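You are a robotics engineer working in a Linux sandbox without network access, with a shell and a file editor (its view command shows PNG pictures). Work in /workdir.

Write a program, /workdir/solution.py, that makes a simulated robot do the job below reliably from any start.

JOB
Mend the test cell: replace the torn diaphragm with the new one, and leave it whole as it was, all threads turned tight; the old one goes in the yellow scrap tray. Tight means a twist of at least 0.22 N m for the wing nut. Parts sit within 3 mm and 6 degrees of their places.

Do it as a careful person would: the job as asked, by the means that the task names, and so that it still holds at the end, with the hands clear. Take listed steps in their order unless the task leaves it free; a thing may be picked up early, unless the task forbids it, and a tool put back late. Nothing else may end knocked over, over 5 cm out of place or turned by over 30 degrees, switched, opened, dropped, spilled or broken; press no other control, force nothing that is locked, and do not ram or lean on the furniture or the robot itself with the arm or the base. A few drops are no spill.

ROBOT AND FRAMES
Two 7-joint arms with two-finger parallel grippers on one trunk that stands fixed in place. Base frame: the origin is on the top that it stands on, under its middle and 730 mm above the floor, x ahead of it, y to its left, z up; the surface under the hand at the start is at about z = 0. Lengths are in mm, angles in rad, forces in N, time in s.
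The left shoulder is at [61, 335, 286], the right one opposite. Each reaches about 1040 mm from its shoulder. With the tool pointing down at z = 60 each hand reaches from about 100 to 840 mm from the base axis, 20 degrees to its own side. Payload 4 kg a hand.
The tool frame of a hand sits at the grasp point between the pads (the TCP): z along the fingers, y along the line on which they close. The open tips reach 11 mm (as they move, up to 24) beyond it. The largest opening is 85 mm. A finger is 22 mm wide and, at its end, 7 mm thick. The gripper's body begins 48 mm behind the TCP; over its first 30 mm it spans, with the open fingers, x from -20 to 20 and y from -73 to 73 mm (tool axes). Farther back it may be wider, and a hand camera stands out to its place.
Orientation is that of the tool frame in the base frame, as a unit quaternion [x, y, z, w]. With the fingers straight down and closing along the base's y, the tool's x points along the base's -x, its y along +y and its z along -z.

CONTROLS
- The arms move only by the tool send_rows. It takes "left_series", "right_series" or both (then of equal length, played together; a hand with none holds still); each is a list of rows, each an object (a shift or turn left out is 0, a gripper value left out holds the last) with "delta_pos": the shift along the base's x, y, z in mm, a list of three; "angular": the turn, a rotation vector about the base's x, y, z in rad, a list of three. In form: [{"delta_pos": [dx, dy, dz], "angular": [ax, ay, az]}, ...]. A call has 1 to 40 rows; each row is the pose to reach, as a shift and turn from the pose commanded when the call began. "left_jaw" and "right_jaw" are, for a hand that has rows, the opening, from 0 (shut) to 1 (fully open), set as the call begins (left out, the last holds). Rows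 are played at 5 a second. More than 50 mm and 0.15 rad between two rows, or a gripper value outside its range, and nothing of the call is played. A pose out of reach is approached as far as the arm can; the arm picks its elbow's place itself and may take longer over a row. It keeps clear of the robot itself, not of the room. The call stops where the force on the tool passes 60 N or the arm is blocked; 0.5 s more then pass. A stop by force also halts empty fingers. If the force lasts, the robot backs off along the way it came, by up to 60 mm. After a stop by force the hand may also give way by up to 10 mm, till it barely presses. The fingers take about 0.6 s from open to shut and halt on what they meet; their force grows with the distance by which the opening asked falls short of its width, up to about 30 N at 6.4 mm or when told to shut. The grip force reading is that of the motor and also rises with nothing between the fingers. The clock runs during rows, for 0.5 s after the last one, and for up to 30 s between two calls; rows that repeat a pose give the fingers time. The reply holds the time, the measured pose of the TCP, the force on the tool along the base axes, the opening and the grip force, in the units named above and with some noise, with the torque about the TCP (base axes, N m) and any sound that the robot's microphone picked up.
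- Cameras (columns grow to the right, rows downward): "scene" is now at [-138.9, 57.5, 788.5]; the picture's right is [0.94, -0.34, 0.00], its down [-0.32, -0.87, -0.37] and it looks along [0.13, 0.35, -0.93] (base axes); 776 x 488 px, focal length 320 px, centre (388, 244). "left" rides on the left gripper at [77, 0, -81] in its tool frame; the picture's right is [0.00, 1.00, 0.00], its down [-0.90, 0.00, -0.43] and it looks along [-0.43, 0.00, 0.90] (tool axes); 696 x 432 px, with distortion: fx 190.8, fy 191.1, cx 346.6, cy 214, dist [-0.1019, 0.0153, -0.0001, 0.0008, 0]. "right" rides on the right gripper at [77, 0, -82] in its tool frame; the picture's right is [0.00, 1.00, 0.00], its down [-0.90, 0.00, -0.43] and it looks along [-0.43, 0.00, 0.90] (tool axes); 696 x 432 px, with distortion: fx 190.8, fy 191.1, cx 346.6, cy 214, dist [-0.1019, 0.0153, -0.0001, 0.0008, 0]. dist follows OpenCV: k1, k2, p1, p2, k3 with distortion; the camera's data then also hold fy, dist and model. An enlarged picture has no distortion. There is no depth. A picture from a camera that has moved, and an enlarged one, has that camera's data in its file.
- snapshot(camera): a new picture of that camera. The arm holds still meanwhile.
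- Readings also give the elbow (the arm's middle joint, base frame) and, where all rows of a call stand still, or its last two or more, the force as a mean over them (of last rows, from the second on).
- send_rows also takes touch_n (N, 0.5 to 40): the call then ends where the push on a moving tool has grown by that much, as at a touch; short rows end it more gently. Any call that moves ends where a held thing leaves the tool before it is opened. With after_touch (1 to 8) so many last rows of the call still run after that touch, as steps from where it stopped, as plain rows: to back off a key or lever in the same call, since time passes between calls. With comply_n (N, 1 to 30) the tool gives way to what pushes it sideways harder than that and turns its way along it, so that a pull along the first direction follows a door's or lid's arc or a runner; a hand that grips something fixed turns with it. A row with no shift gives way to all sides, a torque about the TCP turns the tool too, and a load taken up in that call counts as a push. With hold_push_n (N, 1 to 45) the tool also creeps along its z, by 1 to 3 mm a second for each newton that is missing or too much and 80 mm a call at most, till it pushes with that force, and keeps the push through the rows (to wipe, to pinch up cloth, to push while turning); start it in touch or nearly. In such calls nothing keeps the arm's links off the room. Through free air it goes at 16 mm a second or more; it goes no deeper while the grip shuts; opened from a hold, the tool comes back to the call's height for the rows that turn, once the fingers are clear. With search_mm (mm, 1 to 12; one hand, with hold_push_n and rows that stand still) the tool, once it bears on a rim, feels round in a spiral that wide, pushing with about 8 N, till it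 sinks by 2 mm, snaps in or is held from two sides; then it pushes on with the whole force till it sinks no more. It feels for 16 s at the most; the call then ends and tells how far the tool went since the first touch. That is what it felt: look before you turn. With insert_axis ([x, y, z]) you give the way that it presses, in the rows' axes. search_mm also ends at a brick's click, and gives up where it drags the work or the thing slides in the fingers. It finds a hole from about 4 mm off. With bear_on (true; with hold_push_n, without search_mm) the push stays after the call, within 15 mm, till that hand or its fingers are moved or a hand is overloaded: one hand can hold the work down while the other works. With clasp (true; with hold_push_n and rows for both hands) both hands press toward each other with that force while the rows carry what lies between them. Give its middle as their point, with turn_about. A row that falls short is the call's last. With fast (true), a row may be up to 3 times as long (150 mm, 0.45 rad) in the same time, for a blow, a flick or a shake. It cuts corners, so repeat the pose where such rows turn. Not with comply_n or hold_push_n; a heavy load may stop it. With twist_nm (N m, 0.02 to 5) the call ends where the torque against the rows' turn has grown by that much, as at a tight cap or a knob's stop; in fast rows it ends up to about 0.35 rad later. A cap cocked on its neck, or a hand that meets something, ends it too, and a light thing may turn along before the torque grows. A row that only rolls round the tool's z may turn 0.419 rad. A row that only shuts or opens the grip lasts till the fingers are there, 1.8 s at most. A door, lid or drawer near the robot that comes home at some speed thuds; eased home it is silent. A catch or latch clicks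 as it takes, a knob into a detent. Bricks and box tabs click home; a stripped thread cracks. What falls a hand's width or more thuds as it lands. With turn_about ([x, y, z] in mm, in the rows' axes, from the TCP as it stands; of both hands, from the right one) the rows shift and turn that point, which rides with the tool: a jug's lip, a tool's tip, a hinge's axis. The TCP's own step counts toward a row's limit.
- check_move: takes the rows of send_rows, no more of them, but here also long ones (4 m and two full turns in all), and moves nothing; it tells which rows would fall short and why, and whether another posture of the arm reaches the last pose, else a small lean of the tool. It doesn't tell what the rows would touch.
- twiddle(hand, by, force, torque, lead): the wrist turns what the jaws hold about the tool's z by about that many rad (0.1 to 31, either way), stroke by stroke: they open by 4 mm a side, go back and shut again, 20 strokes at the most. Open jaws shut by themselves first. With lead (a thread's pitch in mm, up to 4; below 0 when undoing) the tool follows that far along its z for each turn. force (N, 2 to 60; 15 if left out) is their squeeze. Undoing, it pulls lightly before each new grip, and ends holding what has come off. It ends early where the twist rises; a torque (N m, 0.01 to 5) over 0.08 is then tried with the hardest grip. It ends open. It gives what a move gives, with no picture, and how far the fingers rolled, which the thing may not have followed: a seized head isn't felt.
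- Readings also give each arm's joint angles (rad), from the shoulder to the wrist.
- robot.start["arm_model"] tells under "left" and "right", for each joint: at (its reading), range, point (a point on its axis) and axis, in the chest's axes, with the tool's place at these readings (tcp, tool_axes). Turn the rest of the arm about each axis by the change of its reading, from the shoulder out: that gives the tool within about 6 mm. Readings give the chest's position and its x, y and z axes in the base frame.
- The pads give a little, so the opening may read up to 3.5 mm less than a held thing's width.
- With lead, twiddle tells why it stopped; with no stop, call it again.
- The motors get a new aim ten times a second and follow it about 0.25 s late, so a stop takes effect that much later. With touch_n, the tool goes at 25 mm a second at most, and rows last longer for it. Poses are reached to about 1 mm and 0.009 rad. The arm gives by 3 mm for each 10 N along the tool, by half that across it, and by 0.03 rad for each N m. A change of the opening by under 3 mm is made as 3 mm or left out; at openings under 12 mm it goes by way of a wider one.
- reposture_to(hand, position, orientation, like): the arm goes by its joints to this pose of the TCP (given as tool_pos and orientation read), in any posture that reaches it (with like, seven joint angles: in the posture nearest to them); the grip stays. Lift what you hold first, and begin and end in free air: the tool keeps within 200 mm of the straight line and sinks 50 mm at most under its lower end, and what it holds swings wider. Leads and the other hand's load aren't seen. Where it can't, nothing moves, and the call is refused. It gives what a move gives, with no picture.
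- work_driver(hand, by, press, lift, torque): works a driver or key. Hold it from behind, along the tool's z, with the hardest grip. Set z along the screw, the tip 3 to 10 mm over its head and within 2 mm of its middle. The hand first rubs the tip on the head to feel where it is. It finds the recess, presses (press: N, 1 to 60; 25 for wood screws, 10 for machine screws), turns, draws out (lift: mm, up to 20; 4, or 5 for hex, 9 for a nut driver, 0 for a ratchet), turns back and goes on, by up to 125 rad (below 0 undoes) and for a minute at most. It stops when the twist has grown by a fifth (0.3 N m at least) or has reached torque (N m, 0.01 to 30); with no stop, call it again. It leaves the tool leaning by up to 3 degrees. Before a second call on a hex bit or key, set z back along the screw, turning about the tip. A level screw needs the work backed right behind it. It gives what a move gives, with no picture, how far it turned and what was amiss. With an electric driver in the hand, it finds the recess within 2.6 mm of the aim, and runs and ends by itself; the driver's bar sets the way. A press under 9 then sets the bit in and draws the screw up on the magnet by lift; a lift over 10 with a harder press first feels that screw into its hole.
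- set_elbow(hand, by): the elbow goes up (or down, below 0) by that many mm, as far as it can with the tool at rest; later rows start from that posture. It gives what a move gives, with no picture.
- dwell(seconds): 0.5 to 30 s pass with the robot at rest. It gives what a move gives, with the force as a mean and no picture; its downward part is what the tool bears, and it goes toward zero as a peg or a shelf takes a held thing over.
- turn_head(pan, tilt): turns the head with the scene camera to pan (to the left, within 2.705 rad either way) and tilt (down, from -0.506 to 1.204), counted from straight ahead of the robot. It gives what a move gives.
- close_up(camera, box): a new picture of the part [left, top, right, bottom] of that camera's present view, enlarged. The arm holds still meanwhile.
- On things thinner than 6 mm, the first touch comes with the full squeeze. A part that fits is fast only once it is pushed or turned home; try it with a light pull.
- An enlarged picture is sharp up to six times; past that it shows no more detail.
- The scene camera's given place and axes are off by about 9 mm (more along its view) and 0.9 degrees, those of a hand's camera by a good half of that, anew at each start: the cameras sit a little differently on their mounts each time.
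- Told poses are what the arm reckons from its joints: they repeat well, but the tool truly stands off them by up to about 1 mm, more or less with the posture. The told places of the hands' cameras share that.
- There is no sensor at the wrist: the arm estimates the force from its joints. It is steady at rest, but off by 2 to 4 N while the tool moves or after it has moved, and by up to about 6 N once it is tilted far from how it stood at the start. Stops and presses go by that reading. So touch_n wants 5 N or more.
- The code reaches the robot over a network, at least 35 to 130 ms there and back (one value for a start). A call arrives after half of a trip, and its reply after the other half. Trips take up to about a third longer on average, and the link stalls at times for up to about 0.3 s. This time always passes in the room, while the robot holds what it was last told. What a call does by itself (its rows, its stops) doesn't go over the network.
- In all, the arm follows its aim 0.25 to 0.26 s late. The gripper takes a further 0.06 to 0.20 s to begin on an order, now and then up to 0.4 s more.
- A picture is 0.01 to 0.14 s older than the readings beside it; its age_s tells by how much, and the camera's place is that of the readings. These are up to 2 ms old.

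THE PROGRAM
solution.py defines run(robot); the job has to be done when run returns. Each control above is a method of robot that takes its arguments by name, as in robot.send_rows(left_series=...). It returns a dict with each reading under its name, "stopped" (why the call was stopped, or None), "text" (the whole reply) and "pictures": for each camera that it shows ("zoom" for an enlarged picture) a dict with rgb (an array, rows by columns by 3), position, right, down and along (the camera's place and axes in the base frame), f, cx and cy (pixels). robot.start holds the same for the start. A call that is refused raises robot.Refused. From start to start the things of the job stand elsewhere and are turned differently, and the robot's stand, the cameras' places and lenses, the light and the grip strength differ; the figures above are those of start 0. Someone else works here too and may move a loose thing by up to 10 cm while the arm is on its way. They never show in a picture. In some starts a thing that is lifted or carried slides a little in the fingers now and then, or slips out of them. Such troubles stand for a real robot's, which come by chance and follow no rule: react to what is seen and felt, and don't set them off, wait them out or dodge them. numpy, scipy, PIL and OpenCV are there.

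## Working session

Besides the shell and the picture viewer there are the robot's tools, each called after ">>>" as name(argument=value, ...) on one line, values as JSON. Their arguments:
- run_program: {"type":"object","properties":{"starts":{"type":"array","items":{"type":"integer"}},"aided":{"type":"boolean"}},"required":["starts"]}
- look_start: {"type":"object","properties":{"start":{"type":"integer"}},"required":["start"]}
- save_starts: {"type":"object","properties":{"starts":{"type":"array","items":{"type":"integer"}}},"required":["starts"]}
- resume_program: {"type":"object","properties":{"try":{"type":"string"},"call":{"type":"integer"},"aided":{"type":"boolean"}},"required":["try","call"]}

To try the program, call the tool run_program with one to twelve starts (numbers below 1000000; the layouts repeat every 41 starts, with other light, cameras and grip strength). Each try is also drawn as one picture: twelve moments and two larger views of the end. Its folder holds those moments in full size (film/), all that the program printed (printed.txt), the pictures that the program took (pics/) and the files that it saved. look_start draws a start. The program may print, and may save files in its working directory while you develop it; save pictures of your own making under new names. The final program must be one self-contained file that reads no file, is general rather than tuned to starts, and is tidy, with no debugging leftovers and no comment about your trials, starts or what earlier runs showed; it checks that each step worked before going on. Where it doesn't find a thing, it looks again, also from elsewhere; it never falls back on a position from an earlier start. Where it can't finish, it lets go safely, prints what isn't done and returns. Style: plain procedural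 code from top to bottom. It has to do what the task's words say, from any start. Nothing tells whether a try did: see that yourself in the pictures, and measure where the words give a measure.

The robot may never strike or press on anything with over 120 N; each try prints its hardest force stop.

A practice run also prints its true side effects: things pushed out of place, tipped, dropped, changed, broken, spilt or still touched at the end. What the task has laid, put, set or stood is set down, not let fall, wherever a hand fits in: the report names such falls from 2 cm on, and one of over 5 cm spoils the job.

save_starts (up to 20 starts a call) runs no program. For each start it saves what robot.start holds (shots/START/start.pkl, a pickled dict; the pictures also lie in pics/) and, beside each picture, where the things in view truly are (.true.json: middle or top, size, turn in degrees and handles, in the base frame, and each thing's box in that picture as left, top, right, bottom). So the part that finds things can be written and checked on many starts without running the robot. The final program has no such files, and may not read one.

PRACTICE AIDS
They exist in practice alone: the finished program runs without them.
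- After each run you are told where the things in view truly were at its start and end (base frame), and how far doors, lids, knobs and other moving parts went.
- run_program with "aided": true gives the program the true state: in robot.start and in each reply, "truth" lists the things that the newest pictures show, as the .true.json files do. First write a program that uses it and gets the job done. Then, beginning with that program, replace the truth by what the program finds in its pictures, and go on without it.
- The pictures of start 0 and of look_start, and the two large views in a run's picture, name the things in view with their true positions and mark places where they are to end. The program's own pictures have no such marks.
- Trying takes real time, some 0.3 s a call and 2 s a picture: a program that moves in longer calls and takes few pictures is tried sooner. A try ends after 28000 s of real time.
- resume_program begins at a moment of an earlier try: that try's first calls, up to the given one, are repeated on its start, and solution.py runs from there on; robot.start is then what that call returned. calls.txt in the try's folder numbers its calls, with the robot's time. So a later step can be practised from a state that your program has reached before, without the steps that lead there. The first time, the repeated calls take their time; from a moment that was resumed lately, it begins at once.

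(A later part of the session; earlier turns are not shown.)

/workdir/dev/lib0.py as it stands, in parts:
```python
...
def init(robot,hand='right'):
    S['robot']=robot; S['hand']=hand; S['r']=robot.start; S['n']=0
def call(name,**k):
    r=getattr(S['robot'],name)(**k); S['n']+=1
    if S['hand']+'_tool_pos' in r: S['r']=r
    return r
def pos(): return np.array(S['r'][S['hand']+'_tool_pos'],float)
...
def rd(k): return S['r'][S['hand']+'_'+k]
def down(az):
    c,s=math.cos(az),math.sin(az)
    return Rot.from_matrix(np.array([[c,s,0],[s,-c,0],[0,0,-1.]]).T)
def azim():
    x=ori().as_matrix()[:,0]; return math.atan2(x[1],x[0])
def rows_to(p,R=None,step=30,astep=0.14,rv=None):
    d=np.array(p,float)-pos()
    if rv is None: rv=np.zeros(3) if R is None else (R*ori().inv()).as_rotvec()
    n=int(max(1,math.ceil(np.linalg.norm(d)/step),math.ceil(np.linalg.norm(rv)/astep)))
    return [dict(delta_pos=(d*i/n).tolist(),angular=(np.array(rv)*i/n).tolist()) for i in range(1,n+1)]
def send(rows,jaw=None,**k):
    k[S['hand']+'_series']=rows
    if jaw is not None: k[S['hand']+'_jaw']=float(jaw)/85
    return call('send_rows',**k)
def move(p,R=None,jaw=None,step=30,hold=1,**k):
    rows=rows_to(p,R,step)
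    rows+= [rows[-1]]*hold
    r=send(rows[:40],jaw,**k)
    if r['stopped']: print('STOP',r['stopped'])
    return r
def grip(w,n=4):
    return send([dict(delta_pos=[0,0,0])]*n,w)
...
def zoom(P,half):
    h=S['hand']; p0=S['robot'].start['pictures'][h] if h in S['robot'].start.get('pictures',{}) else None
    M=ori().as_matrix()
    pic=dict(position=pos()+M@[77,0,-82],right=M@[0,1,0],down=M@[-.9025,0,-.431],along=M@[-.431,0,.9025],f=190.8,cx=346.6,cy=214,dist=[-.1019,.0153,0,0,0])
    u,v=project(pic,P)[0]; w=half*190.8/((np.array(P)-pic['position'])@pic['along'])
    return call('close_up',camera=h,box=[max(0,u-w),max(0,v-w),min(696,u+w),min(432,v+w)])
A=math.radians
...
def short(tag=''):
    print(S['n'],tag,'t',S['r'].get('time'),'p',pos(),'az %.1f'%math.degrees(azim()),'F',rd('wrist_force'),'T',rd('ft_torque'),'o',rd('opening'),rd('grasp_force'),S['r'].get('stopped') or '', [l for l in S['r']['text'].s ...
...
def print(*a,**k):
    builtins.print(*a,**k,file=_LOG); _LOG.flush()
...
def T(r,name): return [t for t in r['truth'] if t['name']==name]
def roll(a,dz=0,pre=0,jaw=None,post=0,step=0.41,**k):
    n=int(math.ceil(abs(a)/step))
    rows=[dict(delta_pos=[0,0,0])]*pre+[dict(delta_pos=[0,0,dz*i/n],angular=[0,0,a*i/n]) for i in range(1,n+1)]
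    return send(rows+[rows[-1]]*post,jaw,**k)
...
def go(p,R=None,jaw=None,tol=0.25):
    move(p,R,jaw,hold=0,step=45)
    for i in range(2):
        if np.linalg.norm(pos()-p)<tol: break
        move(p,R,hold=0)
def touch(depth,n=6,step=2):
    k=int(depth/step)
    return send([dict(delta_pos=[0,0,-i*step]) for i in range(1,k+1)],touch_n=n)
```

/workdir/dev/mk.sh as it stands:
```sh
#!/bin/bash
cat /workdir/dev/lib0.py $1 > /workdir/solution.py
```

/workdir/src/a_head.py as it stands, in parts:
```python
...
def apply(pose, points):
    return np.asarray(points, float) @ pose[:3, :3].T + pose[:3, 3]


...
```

```bash
cd /workdir; cat tab.py; python3 tab.py | cut -c1-200
```

```text
import json,pickle,glob,numpy as np,sys,os
for s in sorted(int(x) for x in os.listdir('shots')):
    d=pickle.load(open(f'shots/{s}/start.pkl','rb'))
    T={}
    for c in ['scene','left','right']:
        for t in json.load(open(f'shots/{s}/pics/000_{c}.true.json'))['things']:
            T[(t['name'],tuple(t.get('centre',t.get('top'))))]=t
    o=f"{s} L{d['left_tool_pos']} R{d['right_tool_pos']} head{d['head pan, tilt']}\n"
    for (n,c),t in T.items():
        if 'hose' in n or n.startswith('yellow'): continue
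        o+=f"     {n} {c} {t.get('size')} yaw {t.get('yaw')}\n"
    print(o,end='')
0 L[428.4, 446.2, 276.1] R[373.4, 43.8, 320.3] head[1.22, 1.192]
     new diaphragm (5.0, 247.0, 10.0) [55.0, 55.0, 19.0] yaw 50.0
     clamp ring (85.0, 156.0, 46.0) [56.0, 56.0, 14.0] yaw -135.0
     cell cover (85.0, 156.0, 72.0) [166.0, 58.0, 38.0] yaw -135.0
     wing nut (133.0, 204.0, 75.0) [38.0, 19.0, 28.0] yaw -135.0
     wing nut (37.0, 107.0, 75.0) [38.0, 19.0, 28.0] yaw -135.0
     leaflet (270.0, -27.0, 133.0) [420.0, 193.0, 265.0] yaw -131.0
     scrap tray (251.0, 279.0, 14.0) [130.0, 110.0, 28.0] yaw -135.0
1 L[351.7, 486.6, 371.3] R[370.1, 69.2, 285.1] head[1.0, 1.154]
     new diaphragm (81.0, 86.0, 10.0) [55.0, 55.0, 19.0] yaw -63.0
     clamp ring (226.0, 226.0, 46.0) [56.0, 56.0, 14.0] yaw -135.0
     cell cover (226.0, 226.0, 72.0) [166.0, 58.0, 38.0] yaw -135.0
     wing nut (274.0, 274.0, 75.0) [38.0, 19.0, 28.0] yaw -135.0
     wing nut (178.0, 178.0, 75.0) [38.0, 19.0, 28.0] yaw -135.0
     leaflet (418.0, 64.0, 133.0) [420.0, 193.0, 265.0] yaw -127.0
     scrap tray (392.0, 350.0, 14.0) [130.0, 110.0, 28.0] yaw -135.0
2 L[369.7, 541.6, 356.7] R[376.1, 10.4, 270.6] head[1.079, 1.147]
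     new diaphragm (55.0, 141.0, 10.0) [55.0, 55.0, 19.0] yaw 129.0
     clamp ring (226.0, 226.0, 46.0) [56.0, 56.0, 14.0] yaw -135.0
     cell cover (226.0, 226.0, 72.0) [166.0, 58.0, 38.0] yaw -135.0
     wing nut (274.0, 274.0, 75.0) [38.0, 19.0, 28.0] yaw -135.0
     wing nut (178.0, 178.0, 75.0) [38.0, 19.0, 28.0] yaw -135.0
     leaflet (423.0, 62.0, 133.0) [420.0, 193.0, 265.0] yaw -128.0
     scrap tray (392.0, 350.0, 14.0) [130.0, 110.0, 28.0] yaw -135.0
3 L[361.4, 505.6, 343.4] R[376.1, 20.6, 302.8] head[0.356, 1.201]
     new diaphragm (284.0, 144.0, 10.0) [55.0, 55.0, 19.0] yaw 14.0
     clamp ring (156.0, 156.0, 46.0) [56.0, 56.0, 14.0] yaw -135.0
     cell cover (156.0, 156.0, 72.0) [166.0, 58.0, 38.0] yaw -135.0
     wing nut (204.0, 204.0, 75.0) [38.0, 19.0, 28.0] yaw -135.0
     wing nut (107.0, 107.0, 75.0) [38.0, 19.0, 28.0] yaw -135.0
     leaflet (417.0, 44.0, 133.0) [420.0, 193.0, 265.0] yaw -139.0
     scrap tray (322.0, 279.0, 14.0) [130.0, 110.0, 28.0] yaw -135.0
4 L[411.9, 492.2, 335.1] R[376.4, 14.1, 317.3] head[0.365, 1.176]
     new diaphragm (41.0, 211.0, 10.0) [55.0, 55.0, 19.0] yaw -75.0
     clamp ring (156.0, 156.0, 46.0) [56.0, 56.0, 14.0] yaw -135.0
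     cell cover (156.0, 156.0, 72.0) [166.0, 58.0, 38.0] yaw -135.0
     wing nut (204.0, 204.0, 75.0) [38.0, 19.0, 28.0] yaw -135.0
     wing nut (107.0, 107.0, 75.0) [38.0, 19.0, 28.0] yaw -135.0
     leaflet (431.0, 50.0, 133.0) [420.0, 193.0, 265.0] yaw -143.0
     scrap tray (322.0, 279.0, 14.0) [130.0, 110.0, 28.0] yaw -135.0
5 L[430.4, 617.4, 272.4] R[375.8, 26.6, 354.7] head[0.84, 1.182]
     new diaphragm (36.0, 215.0, 10.0) [55.0, 55.0, 19.0] yaw -146.0
     clamp ring (226.0, 226.0, 46.0) [56.0, 56.0, 14.0] yaw -135.0
     cell cover (226.0, 226.0, 72.0) [166.0, 58.0, 38.0] yaw -135.0
     wing nut (274.0, 274.0, 75.0) [38.0, 19.0, 28.0] yaw -135.0
     wing nut (178.0, 178.0, 75.0) [38.0, 19.0, 28.0] yaw -135.0
     leaflet (459.0, 63.0, 133.0) [420.0, 193.0, 265.0] yaw -126.0
     scrap tray (392.0, 350.0, 14.0) [130.0, 110.0, 28.0] yaw -135.0
6 L[341.1, 525.7, 368.8] R[368.8, 74.2, 303.0] head[0.408, 1.187]
     new diaphragm (9.0, 142.0, 10.0) [55.0, 55.0, 19.0] yaw 51.0
     clamp ring (156.0, 156.0, 46.0) [56.0, 56.0, 14.0] yaw -135.0
     cell cover (156.0, 156.0, 72.0) [166.0, 58.0, 38.0] yaw -135.0
     wing nut (204.0, 204.0, 75.0) [38.0, 19.0, 28.0] yaw -135.0
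     wing nut (107.0, 107.0, 75.0) [38.0, 19.0, 28.0] yaw -135.0
     leaflet (338.0, -31.0, 133.0) [420.0, 193.0, 265.0] yaw -139.0
     scrap tray (322.0, 279.0, 14.0) [130.0, 110.0, 28.0] yaw -135.0
7 L[453.6, -75.2, 375.5] R[384.1, -451.4, 318.6] head[-1.007, 1.014]
     new diaphragm (323.0, -608.0, 10.0) [55.0, 55.0, 19.0] yaw -28.0
     clamp ring (339.0, -481.0, 46.0) [56.0, 56.0, 14.0] yaw -45.0
     cell cover (339.0, -481.0, 72.0) [166.0, 58.0, 38.0] yaw -45.0
     wing nut (291.0, -433.0, 75.0) [38.0, 19.0, 28.0] yaw -45.0
     wing nut (388.0, -529.0, 75.0) [38.0, 19.0, 28.0] yaw -45.0
     leaflet (560.0, -266.0, 133.0) [420.0, 193.0, 265.0] yaw -51.0
     scrap tray (216.0, -315.0, 14.0) [130.0, 110.0, 28.0] yaw -45.0
8 L[349.3, 520.3, 350.3] R[369.8, 69.5, 327.6] head[0.45, 1.101]
     new diaphragm (85.0, 103.0, 10.0) [55.0, 55.0, 19.0] yaw 98.0
     clamp ring (226.0, 226.0, 46.0) [56.0, 56.0, 14.0] yaw -135.0
     cell cover (226.0, 226.0, 72.0) [166.0, 58.0, 38.0] yaw -135.0
     wing nut (274.0, 274.0, 75.0) [38.0, 19.0, 28.0] yaw -135.0
     wing nut (178.0, 178.0, 75.0) [38.0, 19.0, 28.0] yaw -135.0
     leaflet (454.0, 57.0, 133.0) [420.0, 193.0, 265.0] yaw -138.0
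     scrap tray (392.0, 350.0, 14.0) [130.0, 110.0, 28.0] yaw -135.0
9 L[350.7, 474.9, 360.4] R[376.2, 2.1, 360.7] head[0.328, 1.147]
     new diaphragm (85.0, 93.0, 10.0) [55.0, 55.0, 19.0] yaw 174.0
     clamp ring (226.0, 226.0, 46.0) [56.0, 56.0, 14.0] yaw -135.0
     cell cover (226.0, 226.0, 72.0) [166.0, 58.0, 38.0] yaw -135.0
     wing nut (274.0, 274.0, 75.0) [38.0, 19.0, 28.0] yaw -135.0
     wing nut (178.0, 178.0, 75.0) [38.0, 19.0, 28.0] yaw -135.0
     leaflet (419.0, 21.0, 133.0) [420.0, 193.0, 265.0] yaw -131.0
     scrap tray (392.0, 350.0, 14.0) [130.0, 110.0, 28.0] yaw -135.0
10 L[389.7, 491.6, 306.4] R[375.8, 12.5, 333.0] head[0.621, 0.925]
     new diaphragm (260.0, 175.0, 10.0) [55.0, 55.0, 19.0] yaw 179.0
     clamp ring (156.0, 226.0, 46.0) [56.0, 56.0, 14.0] yaw -135.0
     cell cover (156.0, 226.0, 72.0) [166.0, 58.0, 38.0] yaw -135.0
     wing nut (204.0, 274.0, 75.0) [38.0, 19.0, 28.0] yaw -135.0
     wing nut (107.0, 178.0, 75.0) [38.0, 19.0, 28.0] yaw -135.0
     leaflet (346.0, 4.0, 133.0) [420.0, 193.0, 265.0] yaw -140.0
     scrap tray (322.0, 350.0, 14.0) [130.0, 110.0, 28.0] yaw -135.0
11 L[394.2, 469.8, 348.1] R[452.3, 84.8, 270.9] head[0.546, 1.126]
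     new diaphragm (132.0, 73.0, 10.0) [55.0, 55.0, 19.0] yaw -72.0
     clamp ring (226.0, 226.0, 46.0) [56.0, 56.0, 14.0] yaw -135.0
     cell cover (226.0, 226.0, 72.0) [166.0, 58.0, 38.0] yaw -135.0
     wing nut (274.0, 274.0, 75.0) [38.0, 19.0, 28.0] yaw -135.0
     wing nut (178.0, 178.0, 75.0) [38.0, 19.0, 28.0] yaw -135.0
     leaflet (479.0, 84.0, 133.0) [420.0, 193.0, 265.0] yaw -139.0
     scrap tray (392.0, 350.0, 14.0) [130.0, 110.0, 28.0] yaw -135.0
12 L[435.3, 451.1, 374.5] R[370.2, 67.0, 353.3] head[0.518, 1.196]
     new diaphragm (267.0, 179.0, 10.0) [55.0, 55.0, 19.0] yaw -4.0
     clamp ring (156.0, 226.0, 46.0) [56.0, 56.0, 14.0] yaw -135.0
     cell cover (156.0, 226.0, 72.0) [166.0, 58.0, 38.0] yaw -135.0
     wing nut (204.0, 274.0, 75.0) [38.0, 19.0, 28.0] yaw -135.0
     wing nut (107.0, 178.0, 75.0) [38.0, 19.0, 28.0] yaw -135.0
     leaflet (391.0, 77.0, 133.0) [420.0, 193.0, 265.0] yaw -136.0
     scrap tray (322.0, 350.0, 14.0) [130.0, 110.0, 28.0] yaw -135.0
13 L[376.1, 501.5, 350.6] R[376.2, 4.2, 338.7] head[0.977, 1.201]
     new diaphragm (36.0, 136.0, 10.0) [55.0, 55.0, 19.0] yaw -79.0
     clamp ring (226.0, 226.0, 46.0) [56.0, 56.0, 14.0] yaw -135.0
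     cell cover (226.0, 226.0, 72.0) [166.0, 58.0, 38.0] yaw -135.0
     wing nut (274.0, 274.0, 75.0) [38.0, 19.0, 28.0] yaw -135.0
     wing nut (178.0, 178.0, 75.0) [38.0, 19.0, 28.0] yaw -135.0
     leaflet (396.0, 19.0, 133.0) [420.0, 193.0, 265.0] yaw -128.0
     scrap tray (392.0, 350.0, 14.0) [130.0, 110.0, 28.0] yaw -135.0
14 L[440.2, 507.2, 298.9] R[374.2, 37.7, 289.0] head[0.49, 1.122]
     new diaphragm (41.0, 132.0, 10.0) [55.0, 55.0, 19.0] yaw 50.0
     clamp ring (226.0, 226.0, 46.0) [56.0, 56.0, 14.0] yaw -135.0
     cell cover (226.0, 226.0, 72.0) [166.0, 58.0, 38.0] yaw -135.0
     wing nut (274.0, 274.0, 75.0) [38.0, 19.0, 28.0] yaw -135.0
     wing nut (178.0, 178.0, 75.0) [38.0, 19.0, 28.0] yaw -135.0
     leaflet (496.0, 110.0, 133.0) [420.0, 193.0, 265.0] yaw -140.0
     scrap tray (392.0, 350.0, 14.0) [130.0, 110.0, 28.0] yaw -135.0
15 L[435.9, 456.3, 350.2] R[371.9, 56.6, 245.9] head[0.361, 1.155]
     new diaphragm (68.0, 78.0, 10.0) [55.0, 55.0, 19.0] yaw -91.0
     clamp ring (226.0, 226.0, 46.0) [56.0, 56.0, 14.0] yaw -135.0
     cell cover (226.0, 226.0, 72.0) [166.0, 58.0, 38.0] yaw -135.0
     wing nut (274.0, 274.0, 75.0) [38.0, 19.0, 28.0] yaw -135.0
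     wing nut (178.0, 178.0, 75.0) [38.0, 19.0, 28.0] yaw -135.0
     leaflet (510.0, 149.0, 133.0) [420.0, 193.0, 265.0] yaw -139.0
     scrap tray (392.0, 350.0, 14.0) [130.0, 110.0, 28.0] yaw -135.0
16 L[369.7, -70.1, 371.4] R[377.9, -476.7, 318.7] head[-0.644, 0.883]
     new diaphragm (239.0, -525.0, 10.0) [55.0, 55.0, 19.0] yaw -57.0
     clamp ring (339.0, -481.0, 46.0) [56.0, 56.0, 14.0] yaw -45.0
     cell cover (339.0, -481.0, 72.0) [166.0, 58.0, 38.0] yaw -45.0
     wing nut (291.0, -433.0, 75.0) [38.0, 19.0, 28.0] yaw -45.0
     wing nut (388.0, -529.0, 75.0) [38.0, 19.0, 28.0] yaw -45.0
     leaflet (506.0, -257.0, 133.0) [420.0, 193.0, 265.0] yaw -48.0
     scrap tray (216.0, -315.0, 14.0) [130.0, 110.0, 28.0] yaw -45.0
17 L[463.1, 506.1, 277.7] R[376.0, 19.3, 354.1] head[0.733, 1.201]
     new diaphragm (287.0, 210.0, 10.0) [55.0, 55.0, 19.0] yaw 18.0
     clamp ring (156.0, 226.0, 46.0) [56.0, 56.0, 14.0] yaw -135.0
     cell cover (156.0, 226.0, 72.0) [166.0, 58.0, 38.0] yaw -135.0
     wing nut (204.0, 274.0, 75.0) [38.0, 19.0, 28.0] yaw -135.0
     wing nut (107.0, 178.0, 75.0) [38.0, 19.0, 28.0] yaw -135.0
     leaflet (336.0, 6.0, 133.0) [420.0, 193.0, 265.0] yaw -127.0
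     scrap tray (322.0, 350.0, 14.0) [130.0, 110.0, 28.0] yaw -135.0
18 L[419.2, 496.0, 308.6] R[373.5, 49.0, 338.3] head[0.759, 1.175]
     new diaphragm (46.0, 163.0, 10.0) [55.0, 55.0, 19.0] yaw 98.0
     clamp ring (226.0, 226.0, 46.0) [56.0, 56.0, 14.0] yaw -135.0
     cell cover (226.0, 226.0, 72.0) [166.0, 58.0, 38.0] yaw -135.0
     wing nut (274.0, 274.0, 75.0) [38.0, 19.0, 28.0] yaw -135.0
     wing nut (178.0, 178.0, 75.0) [38.0, 19.0, 28.0] yaw -135.0
     leaflet (416.0, 16.0, 133.0) [420.0, 193.0, 265.0] yaw -125.0
     scrap tray (324.0, 359.0, 14.0) [130.0, 110.0, 28.0] yaw -45.0
19 L[403.2, 480.2, 369.3] R[376.1, 3.9, 299.5] head[0.606, 1.201]
     new diaphragm (79.0, 93.0, 10.0) [55.0, 55.0, 19.0] yaw -33.0
     clamp ring (226.0, 226.0, 46.0) [56.0, 56.0, 14.0] yaw -135.0
     cell cover (226.0, 226.0, 72.0) [166.0, 58.0, 38.0] yaw -135.0
     wing nut (274.0, 274.0, 75.0) [38.0, 19.0, 28.0] yaw -135.0
     wing nut (178.0, 178.0, 75.0) [38.0, 19.0, 28.0] yaw -135.0
     leaflet (508.0, 119.0, 133.0) [420.0, 193.0, 265.0] yaw -123.0
     scrap tray (392.0, 350.0, 14.0) [130.0, 110.0, 28.0] yaw -135.0
20 L[436.1, 449.9, 311.5] R[375.0, 30.7, 375.5] head[0.993, 1.052]
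     new diaphragm (8.0, 208.0, 10.0) [55.0, 55.0, 19.0] yaw 115.0
     clamp ring (156.0, 156.0, 46.0) [56.0, 56.0, 14.0] yaw -135.0
     cell cover (156.0, 156.0, 72.0) [166.0, 58.0, 38.0] yaw -135.0
     wing nut (204.0, 204.0, 75.0) [38.0, 19.0, 28.0] yaw -135.0
     wing nut (107.0, 107.0, 75.0) [38.0, 19.0, 28.0] yaw -135.0
     leaflet (350.0, 15.0, 133.0) [420.0, 193.0, 265.0] yaw -129.0
     scrap tray (322.0, 279.0, 14.0) [130.0, 110.0, 28.0] yaw -135.0
21 L[418.7, 642.1, 319.1] R[371.1, 59.1, 246.0] head[0.538, 1.121]
     new diaphragm (133.0, 71.0, 10.0) [55.0, 55.0, 19.0] yaw -174.0
     clamp ring (226.0, 226.0, 46.0) [56.0, 56.0, 14.0] yaw -135.0
     cell cover (226.0, 226.0, 72.0) [166.0, 58.0, 38.0] yaw -135.0
     wing nut (274.0, 274.0, 75.0) [38.0, 19.0, 28.0] yaw -135.0
     wing nut (178.0, 178.0, 75.0) [38.0, 19.0, 28.0] yaw -135.0
     leaflet (493.0, 99.0, 133.0) [420.0, 193.0, 265.0] yaw -150.0
     scrap tray (392.0, 350.0, 14.0) [130.0, 110.0, 28.0] yaw -135.0
22 L[397.3, 588.5, 361.9] R[374.3, 36.8, 293.5] head[0.515, 1.157]
     new diaphragm (60.0, 89.0, 10.0) [55.0, 55.0, 19.0] yaw -154.0
     clamp ring (226.0, 226.0, 46.0) [56.0, 56.0, 14.0] yaw -135.0
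     cell cover (226.0, 226.0, 72.0) [166.0, 58.0, 38.0] yaw -135.0
     wing nut (274.0, 274.0, 75.0) [38.0, 19.0, 28.0] yaw -135.0
     wing nut (178.0, 178.0, 75.0) [38.0, 19.0, 28.0] yaw -135.0
     leaflet (478.0, 56.0, 133.0) [420.0, 193.0, 265.0] yaw -145.0
     scrap tray (392.0, 350.0, 14.0) [130.0, 110.0, 28.0] yaw -135.0
23 L[347.4, 514.4, 375.9] R[375.3, 11.8, 297.3] head[0.316, 1.169]
     new diaphragm (89.0, 58.0, 10.0) [55.0, 55.0, 19.0] yaw 39.0
     clamp ring (156.0, 226.0, 46.0) [56.0, 56.0, 14.0] yaw -135.0
     cell cover (156.0, 226.0, 72.0) [166.0, 58.0, 38.0] yaw -135.0
     wing nut (204.0, 274.0, 75.0) [38.0, 19.0, 28.0] yaw -135.0
     wing nut (107.0, 178.0, 75.0) [38.0, 19.0, 28.0] yaw -135.0
     leaflet (392.0, 83.0, 133.0) [420.0, 193.0, 265.0] yaw -122.0
     scrap tray (322.0, 350.0, 14.0) [130.0, 110.0, 28.0] yaw -135.0
24 L[425.5, 460.4, 320.8] R[375.6, 17.6, 368.5] head[0.393, 1.122]
     new diaphragm (98.0, 94.0, 10.0) [55.0, 55.0, 19.0] yaw -70.0
     clamp ring (226.0, 226.0, 46.0) [56.0, 56.0, 14.0] yaw -135.0
     cell cover (226.0, 226.0, 72.0) [166.0, 58.0, 38.0] yaw -135.0
     wing nut (274.0, 274.0, 75.0) [38.0, 19.0, 28.0] yaw -135.0
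     wing nut (178.0, 178.0, 75.0) [38.0, 19.0, 28.0] yaw -135.0
     leaflet (423.0, 70.0, 133.0) [420.0, 193.0, 265.0] yaw -136.0
     scrap tray (392.0, 350.0, 14.0) [130.0, 110.0, 28.0] yaw -135.0
25 L[451.1, 580.6, 281.4] R[375.4, 22.2, 278.6] head[0.422, 1.119]
     new diaphragm (88.0, 118.0, 10.0) [55.0, 55.0, 19.0] yaw 134.0
     clamp ring (226.0, 226.0, 46.0) [56.0, 56.0, 14.0] yaw -135.0
     cell cover (226.0, 226.0, 72.0) [166.0, 58.0, 38.0] yaw -135.0
     wing nut (274.0, 274.0, 75.0) [38.0, 19.0, 28.0] yaw -135.0
     wing nut (178.0, 178.0, 75.0) [38.0, 19.0, 28.0] yaw -135.0
     leaflet (485.0, 126.0, 133.0) [420.0, 193.0, 265.0] yaw -131.0
     scrap tray (392.0, 350.0, 14.0) [130.0, 110.0, 28.0] yaw -135.0
27 L[394.4, 592.0, 293.4] R[373.8, 39.0, 316.1] head[0.346, 1.22]
     new diaphragm (22.0, 121.0, 10.0) [55.0, 55.0, 19.0] yaw 68.0
     clamp ring (156.0, 226.0, 46.0) [56.0, 56.0, 14.0] yaw -135.0
     cell cover (156.0, 226.0, 72.0) [166.0, 58.0, 38.0] yaw -135.0
     wing nut (204.0, 274.0, 75.0) [38.0, 19.0, 28.0] yaw -135.0
     wing nut (107.0, 178.0, 75.0) [38.0, 19.0, 28.0] yaw -135.0
     leaflet (445.0, 119.0, 133.0) [420.0, 193.0, 265.0] yaw -141.0
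     scrap tray (283.0, 332.0, 14.0) [130.0, 110.0, 28.0] yaw 137.0
28 L[438.8, 456.2, 272.3] R[451.7, 83.4, 275.8] head[0.403, 1.136]
     new diaphragm (65.0, 145.0, 10.0) [55.0, 55.0, 19.0] yaw -120.0
     clamp ring (226.0, 226.0, 46.0) [56.0, 56.0, 14.0] yaw -135.0
     cell cover (226.0, 226.0, 72.0) [166.0, 58.0, 38.0] yaw -135.0
     wing nut (274.0, 274.0, 75.0) [38.0, 19.0, 28.0] yaw -135.0
     wing nut (178.0, 178.0, 75.0) [38.0, 19.0, 28.0] yaw -135.0
     leaflet (488.0, 94.0, 133.0) [420.0, 193.0, 265.0] yaw -140.0
     scrap tray (392.0, 350.0, 14.0) [130.0, 110.0, 28.0] yaw -135.0
29 L[413.8, 458.1, 301.4] R[374.7, 32.7, 282.6] head[0.653, 1.0]
     new diaphragm (31.0, 178.0, 10.0) [55.0, 55.0, 19.0] yaw 30.0
     clamp ring (156.0, 156.0, 46.0) [56.0, 56.0, 14.0] yaw -135.0
     cell cover (156.0, 156.0, 72.0) [166.0, 58.0, 38.0] yaw -135.0
     wing nut (204.0, 204.0, 75.0) [38.0, 19.0, 28.0] yaw -135.0
     wing nut (107.0, 107.0, 75.0) [38.0, 19.0, 28.0] yaw -135.0
     leaflet (367.0, 38.0, 133.0) [420.0, 193.0, 265.0] yaw -128.0
     scrap tray (322.0, 279.0, 14.0) [130.0, 110.0, 28.0] yaw -135.0
30 L[430.3, 553.8, 363.8] R[374.3, 39.0, 288.6] head[1.051, 1.021]
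     new diaphragm (65.0, 213.0, 10.0) [55.0, 55.0, 19.0] yaw 64.0
     clamp ring (156.0, 156.0, 46.0) [56.0, 56.0, 14.0] yaw -135.0
     cell cover (156.0, 156.0, 72.0) [166.0, 58.0, 38.0] yaw -135.0
     wing nut (204.0, 204.0, 75.0) [38.0, 19.0, 28.0] yaw -135.0
     wing nut (107.0, 107.0, 75.0) [38.0, 19.0, 28.0] yaw -135.0
     leaflet (385.0, -4.0, 133.0) [420.0, 193.0, 265.0] yaw -143.0
     scrap tray (322.0, 279.0, 14.0) [130.0, 110.0, 28.0] yaw -135.0
31 L[371.6, 467.6, 324.2] R[376.0, 8.3, 348.5] head[0.436, 1.138]
     new diaphragm (50.0, 101.0, 10.0) [55.0, 55.0, 19.0] yaw -8.0
     clamp ring (226.0, 226.0, 46.0) [56.0, 56.0, 14.0] yaw -135.0
     cell cover (226.0, 226.0, 72.0) [166.0, 58.0, 38.0] yaw -135.0
     wing nut (274.0, 274.0, 75.0) [38.0, 19.0, 28.0] yaw -135.0
     wing nut (178.0, 178.0, 75.0) [38.0, 19.0, 28.0] yaw -135.0
     leaflet (448.0, 49.0, 133.0) [420.0, 193.0, 265.0] yaw -133.0
     scrap tray (392.0, 350.0, 14.0) [130.0, 110.0, 28.0] yaw -135.0
32 L[464.0, 477.4, 322.4] R[376.1, 6.9, 346.6] head[0.606, 1.058]
     new diaphragm (77.0, 87.0, 10.0) [55.0, 55.0, 19.0] yaw -133.0
     clamp ring (226.0, 226.0, 46.0) [56.0, 56.0, 14.0] yaw -135.0
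     cell cover (226.0, 226.0, 72.0) [166.0, 58.0, 38.0] yaw -135.0
     wing nut (274.0, 274.0, 75.0) [38.0, 19.0, 28.0] yaw -135.0
     wing nut (178.0, 178.0, 75.0) [38.0, 19.0, 28.0] yaw -135.0
     leaflet (474.0, 74.0, 133.0) [420.0, 193.0, 265.0] yaw -134.0
     scrap tray (392.0, 350.0, 14.0) [130.0, 110.0, 28.0] yaw -135.0
33 L[393.1, 495.8, 327.4] R[369.5, 69.1, 272.7] head[0.26, 1.126]
     new diaphragm (129.0, 70.0, 10.0) [55.0, 55.0, 19.0] yaw 105.0
     clamp ring (226.0, 226.0, 46.0) [56.0, 56.0, 14.0] yaw -135.0
     cell cover (226.0, 226.0, 72.0) [166.0, 58.0, 38.0] yaw -135.0
     wing nut (274.0, 274.0, 75.0) [38.0, 19.0, 28.0] yaw -135.0
     wing nut (178.0, 178.0, 75.0) [38.0, 19.0, 28.0] yaw -135.0
     leaflet (498.0, 79.0, 133.0) [420.0, 193.0, 265.0] yaw -133.0
     scrap tray (392.0, 350.0, 14.0) [130.0, 110.0, 28.0] yaw -135.0
34 L[471.5, 532.8, 337.4] R[376.3, 5.0, 358.2] head[0.145, 1.201]
     new diaphragm (46.0, 217.0, 10.0) [55.0, 55.0, 19.0] yaw 61.0
     clamp ring (226.0, 226.0, 46.0) [56.0, 56.0, 14.0] yaw -135.0
     cell cover (226.0, 226.0, 72.0) [166.0, 58.0, 38.0] yaw -135.0
     wing nut (274.0, 274.0, 75.0) [38.0, 19.0, 28.0] yaw -135.0
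     wing nut (178.0, 178.0, 75.0) [38.0, 19.0, 28.0] yaw -135.0
     leaflet (462.0, 131.0, 133.0) [420.0, 193.0, 265.0] yaw -134.0
     scrap tray (392.0, 350.0, 14.0) [130.0, 110.0, 28.0] yaw -135.0
35 L[384.0, 532.0, 352.1] R[373.3, 47.4, 246.1] head[0.415, 1.084]
     new diaphragm (52.0, 167.0, 10.0) [55.0, 55.0, 19.0] yaw -95.0
     clamp ring (191.0, 262.0, 46.0) [56.0, 56.0, 14.0] yaw -135.0
     cell cover (191.0, 262.0, 72.0) [166.0, 58.0, 38.0] yaw -135.0
     wing nut (239.0, 310.0, 75.0) [38.0, 19.0, 28.0] yaw -135.0
     wing nut (143.0, 214.0, 75.0) [38.0, 19.0, 28.0] yaw -135.0
     leaflet (414.0, 57.0, 133.0) [420.0, 193.0, 265.0] yaw -137.0
     scrap tray (357.0, 385.0, 14.0) [130.0, 110.0, 28.0] yaw -135.0
36 L[381.9, 584.4, 330.7] R[374.7, 24.1, 292.5] head[0.52, 1.025]
     new diaphragm (277.0, 227.0, 10.0) [55.0, 55.0, 19.0] yaw -81.0
     clamp ring (191.0, 262.0, 46.0) [56.0, 56.0, 14.0] yaw -135.0
     cell cover (191.0, 262.0, 72.0) [166.0, 58.0, 38.0] yaw -135.0
     wing nut (239.0, 310.0, 75.0) [38.0, 19.0, 28.0] yaw -135.0
     wing nut (143.0, 214.0, 75.0) [38.0, 19.0, 28.0] yaw -135.0
     leaflet (401.0, 93.0, 133.0) [420.0, 193.0, 265.0] yaw -143.0
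     scrap tray (357.0, 385.0, 14.0) [130.0, 110.0, 28.0] yaw -135.0
37 L[434.3, 450.4, 356.1] R[375.3, 24.7, 273.0] head[0.246, 1.208]
     new diaphragm (33.0, 161.0, 10.0) [55.0, 55.0, 19.0] yaw -173.0
     clamp ring (156.0, 156.0, 46.0) [56.0, 56.0, 14.0] yaw -135.0
     cell cover (156.0, 156.0, 72.0) [166.0, 58.0, 38.0] yaw -135.0
     wing nut (204.0, 204.0, 75.0) [38.0, 19.0, 28.0] yaw -135.0
     wing nut (107.0, 107.0, 75.0) [38.0, 19.0, 28.0] yaw -135.0
     leaflet (401.0, 6.0, 133.0) [420.0, 193.0, 265.0] yaw -138.0
     scrap tray (322.0, 279.0, 14.0) [130.0, 110.0, 28.0] yaw -135.0
38 L[392.0, 588.4, 376.1] R[372.4, 49.8, 329.3] head[0.569, 1.201]
     new diaphragm (43.0, 216.0, 10.0) [55.0, 55.0, 19.0] yaw 87.0
     clamp ring (156.0, 226.0, 46.0) [56.0, 56.0, 14.0] yaw -135.0
     cell cover (156.0, 226.0, 72.0) [166.0, 58.0, 38.0] yaw -135.0
     wing nut (204.0, 274.0, 75.0) [38.0, 19.0, 28.0] yaw -135.0
     wing nut (107.0, 178.0, 75.0) [38.0, 19.0, 28.0] yaw -135.0
     leaflet (351.0, 22.0, 133.0) [420.0, 193.0, 265.0] yaw -125.0
     scrap tray (322.0, 350.0, 14.0) [130.0, 110.0, 28.0] yaw -135.0
39 L[459.1, -24.6, 376.3] R[412.3, -463.4, 319.6] head[-1.016, 0.85]
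     new diaphragm (258.0, -544.0, 10.0) [55.0, 55.0, 19.0] yaw -113.0
     clamp ring (339.0, -481.0, 46.0) [56.0, 56.0, 14.0] yaw -45.0
     cell cover (339.0, -481.0, 72.0) [166.0, 58.0, 38.0] yaw -45.0
     wing nut (291.0, -433.0, 75.0) [38.0, 19.0, 28.0] yaw -45.0
     wing nut (387.0, -529.0, 75.0) [38.0, 19.0, 28.0] yaw -45.0
     leaflet (415.0, -206.0, 133.0) [420.0, 193.0, 265.0] yaw -47.0
     scrap tray (216.0, -315.0, 14.0) [130.0, 110.0, 28.0] yaw -45.0
40 L[417.2, 447.2, 344.7] R[371.9, 55.0, 351.6] head[0.525, 1.162]
     new diaphragm (4.0, 154.0, 10.0) [55.0, 55.0, 19.0] yaw 36.0
     clamp ring (156.0, 226.0, 46.0) [56.0, 56.0, 14.0] yaw -135.0
     cell cover (156.0, 226.0, 72.0) [166.0, 58.0, 38.0] yaw -135.0
     wing nut (204.0, 274.0, 75.0) [38.0, 19.0, 28.0] yaw -135.0
     wing nut (107.0, 178.0, 75.0) [38.0, 19.0, 28.0] yaw -135.0
     leaflet (383.0, 110.0, 133.0) [420.0, 193.0, 265.0] yaw -126.0
     scrap tray (322.0, 350.0, 14.0) [130.0, 110.0, 28.0] yaw -135.0
41 L[480.1, 498.5, 335.9] R[374.3, 37.0, 349.7] head[0.503, 1.201]
     new diaphragm (5.0, 247.0, 10.0) [55.0, 55.0, 19.0] yaw 50.0
     clamp ring (85.0, 156.0, 46.0) [56.0, 56.0, 14.0] yaw -135.0
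     cell cover (85.0, 156.0, 72.0) [166.0, 58.0, 38.0] yaw -135.0
     wing nut (133.0, 204.0, 75.0) [38.0, 19.0, 28.0] yaw -135.0
     wing nut (37.0, 107.0, 75.0) [38.0, 19.0, 28.0] yaw -135.0
     leaflet (270.0, -27.0, 133.0) [420.0, 193.0, 265.0] yaw -131.0
     scrap tray (251.0, 279.0, 14.0) [130.0, 110.0, 28.0] yaw -135.0
42 L[341.4, 485.6, 356.2] R[373.6, 40.5, 331.9] head[0.777, 1.201]
     new diaphragm (81.0, 86.0, 10.0) [55.0, 55.0, 19.0] yaw -63.0
     clamp ring (226.0, 226.0, 46.0) [56.0, 56.0, 14.0] yaw -135.0
     cell cover (226.0, 226.0, 72.0) [166.0, 58.0, 38.0] yaw -135.0
     wing nut (274.0, 274.0, 75.0) [38.0, 19.0, 28.0] yaw -135.0
     wing nut (178.0, 178.0, 75.0) [38.0, 19.0, 28.0] yaw -135.0
     leaflet (418.0, 64.0, 133.0) [420.0, 193.0, 265.0] yaw -127.0
     scrap tray (392.0, 350.0, 14.0) [130.0, 110.0, 28.0] yaw -135.0
48 L[542.8, -29.4, 288.9] R[415.9, -633.8, 291.5] head[-0.3, 0.846]
     new diaphragm (323.0, -608.0, 10.0) [55.0, 55.0, 19.0] yaw -28.0
     clamp ring (339.0, -481.0, 46.0) [56.0, 56.0, 14.0] yaw -45.0
     cell cover (339.0, -481.0, 72.0) [166.0, 58.0, 38.0] yaw -45.0
     wing nut (291.0, -433.0, 75.0) [38.0, 19.0, 28.0] yaw -45.0
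     wing nut (388.0, -529.0, 75.0) [38.0, 19.0, 28.0] yaw -45.0
     leaflet (560.0, -266.0, 133.0) [420.0, 193.0, 265.0] yaw -51.0
     stud cap (608.0, -809.0, 12.0) [20.0, 20.0, 24.0] yaw -43.0
     stud cap (562.0, -855.0, 12.0) [20.0, 20.0, 24.0] yaw -35.0
     blanking plug (655.0, -762.0, 12.0) [34.0, 34.0, 24.0] yaw -56.0
     cable grommet (515.0, -901.0, 15.0) [30.0, 30.0, 29.0] yaw -37.0
     square bung (656.0, -857.0, 9.0) [27.0, 27.0, 18.0] yaw -35.0
     blanking plug (608.0, -903.0, 12.0) [34.0, 34.0, 24.0] yaw -48.0
     gaiter (703.0, -812.0, 18.0) [32.0, 32.0, 35.0] yaw -47.0
     square bung (563.0, -951.0, 9.0) [27.0, 27.0, 18.0] yaw -46.0
```

```bash
cd /workdir; cat > dev/e8.py <<'EOF'
def nutz(n):
    r=call('close_up',camera='right',box=[280,150,420,300]) if False else zoom(n+[0,0,72],30)
    t=[t for t in T(r,'wing nut') if np.linalg.norm(np.array(t['centre'])-n-[0,0,80])<40]
    print('     nut',[(x['centre'],x['yaw'],x['tilt'],x['foot_top_z']) for x in t]); return t[0] if t else None
def run(robot):
    init(robot)
    c=np.array([226.3,226.3,0])
    key=int(T(robot.start,'new diaphragm')[0]['centre'][1])
    off,tilt,tw,push={86:(0,0,.3,5),103:(1.0,0,.4,5),93:(1.8,0,.6,5),141:(0,3,.3,5),73:(0,0,.15,0),78:(0.7,0,1.0,10)}[key]
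    print(off,tilt,tw,push)
    move(pos()+[0,0,370-pos()[2]],hold=0)
    move([300,200,365],down(A(135)),hold=0)
    move([226,226,250],down(A(45)),hold=0)
    n=c-68*U
    e=lambda a: np.array([math.cos(a),math.sin(a),0])
    go(n+[0,0,130],down(A(45)),jaw=30)
    go(n+[0,0,99]); short('before')
    roll(0.05,pre=3,jaw=0,post=2); short()
    for i in range(4): roll(0.05,post=2); short('break')
    roll(np.pi/2-0.25); short()
    grip(30,2); move(n+[0,0,125],hold=0)
    a0=A(45)
    move(n+21*e(a0)+[0,0,125],down(A(45)),jaw=0,hold=0)
    move(n+21*e(a0)+[0,0,104],hold=0)
    for k in range(2):
        send([dict(delta_pos=(21*(e(a0+A(30)*i)-e(a0))+[0,0,1.25*i/12]).tolist()) for i in range(1,25)])
    t=nutz(n)
    move([*pos()[:2],130],hold=0)
    w=A((t['yaw']+90)%180-90)
    move(n+[0,0,130],down(w),jaw=50,hold=0)
    go(n+[0,0,99+t['centre'][2]-75])
    roll(A(135)-w,dz=0.4,pre=3,jaw=0)
    for k in range(8):
        roll(-np.pi,pre=2,jaw=50); 
        roll(np.pi,dz=.625,pre=3,jaw=0); short('fwd')
        if k>=2:
            z=pos()[2]; send([dict(delta_pos=[0,0,i]) for i in (2,4,4)]); short('pull')
            if pos()[2]>z+2.8: break
            send([dict(delta_pos=[0,0,-4])])
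    R=down(A(135))
    go(n+[0,0,125],R); nutz(n)
    for o in (0,1,2,3,4.5):
        go(n+o*V+[0,0,114],R); touch(12,step=1); short('offset %.1f'%o); 
        move(pos()+[0,0,8],hold=0)
    R2=Rot.from_rotvec(A(tilt)*U)*R
    tip=np.array([0,0,-38.])
    go(n+off*V+[0,0,114]+tip-Rot.from_rotvec(A(tilt)*U).apply(tip),R2); touch(12,step=1); short('set'); nutz(n)
    kw=dict(hold_push_n=push) if push else {}
    for k in range(3):
        roll(-np.pi,dz=0 if push else -.625,pre=3 if k else 0,jaw=0,twist_nm=tw,**kw); short('screw'); nutz(n)
        if k==2:
            z=pos()[2]; send([dict(delta_pos=[0,0,i]) for i in (2,4,4)]); short('pull'); send([dict(delta_pos=[0,0,-4])])
        roll(np.pi,pre=2,jaw=50); short('back')
    t=nutz(n)
    move(n+[0,0,130],down(A(45)),hold=0)
    a0=A(t['yaw']+90)
    move(n+21*e(a0)+[0,0,130],down(A(45)),jaw=0,hold=0)
    move(n+21*e(a0)+[0,0,108],hold=0)
    r=send([dict(delta_pos=(21*(e(a0-A(30)*i)-e(a0))+[0,0,-1.25*i/12]).tolist()) for i in range(1,40)]); short('crank')
    t=nutz(n)
    move([*pos()[:2],130],hold=0)
    w=A((t['yaw']-45)%180+45)
    send(rows_to(n+[0,0,130],rv=[0,0,w-azim()]),jaw=50)
    go(n+[0,0,99+t['centre'][2]-75])
    for k in range(8):
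        r=roll(-np.pi,dz=-.625,pre=3,jaw=0,twist_nm=tw); short('tighten'); nutz(n)
        if r['stopped']: print(r['text']); break
        roll(np.pi,pre=2,jaw=50)
    grip(0,4); short('rest')
    grip(30,4); short('open')
    grip(0,5); short('regrip'); nutz(n)
    for k in range(16):
        if rd('joint angles')[6]<-2.9: break
        roll(-0.04,post=3); short('more')
        if k%4==3: nutz(n)
    grip(40,4); short('open'); nutz(n)
    move(pos()+[0,0,40])
EOF
bash dev/mk.sh dev/e8.py
```

```text
(no output)
```

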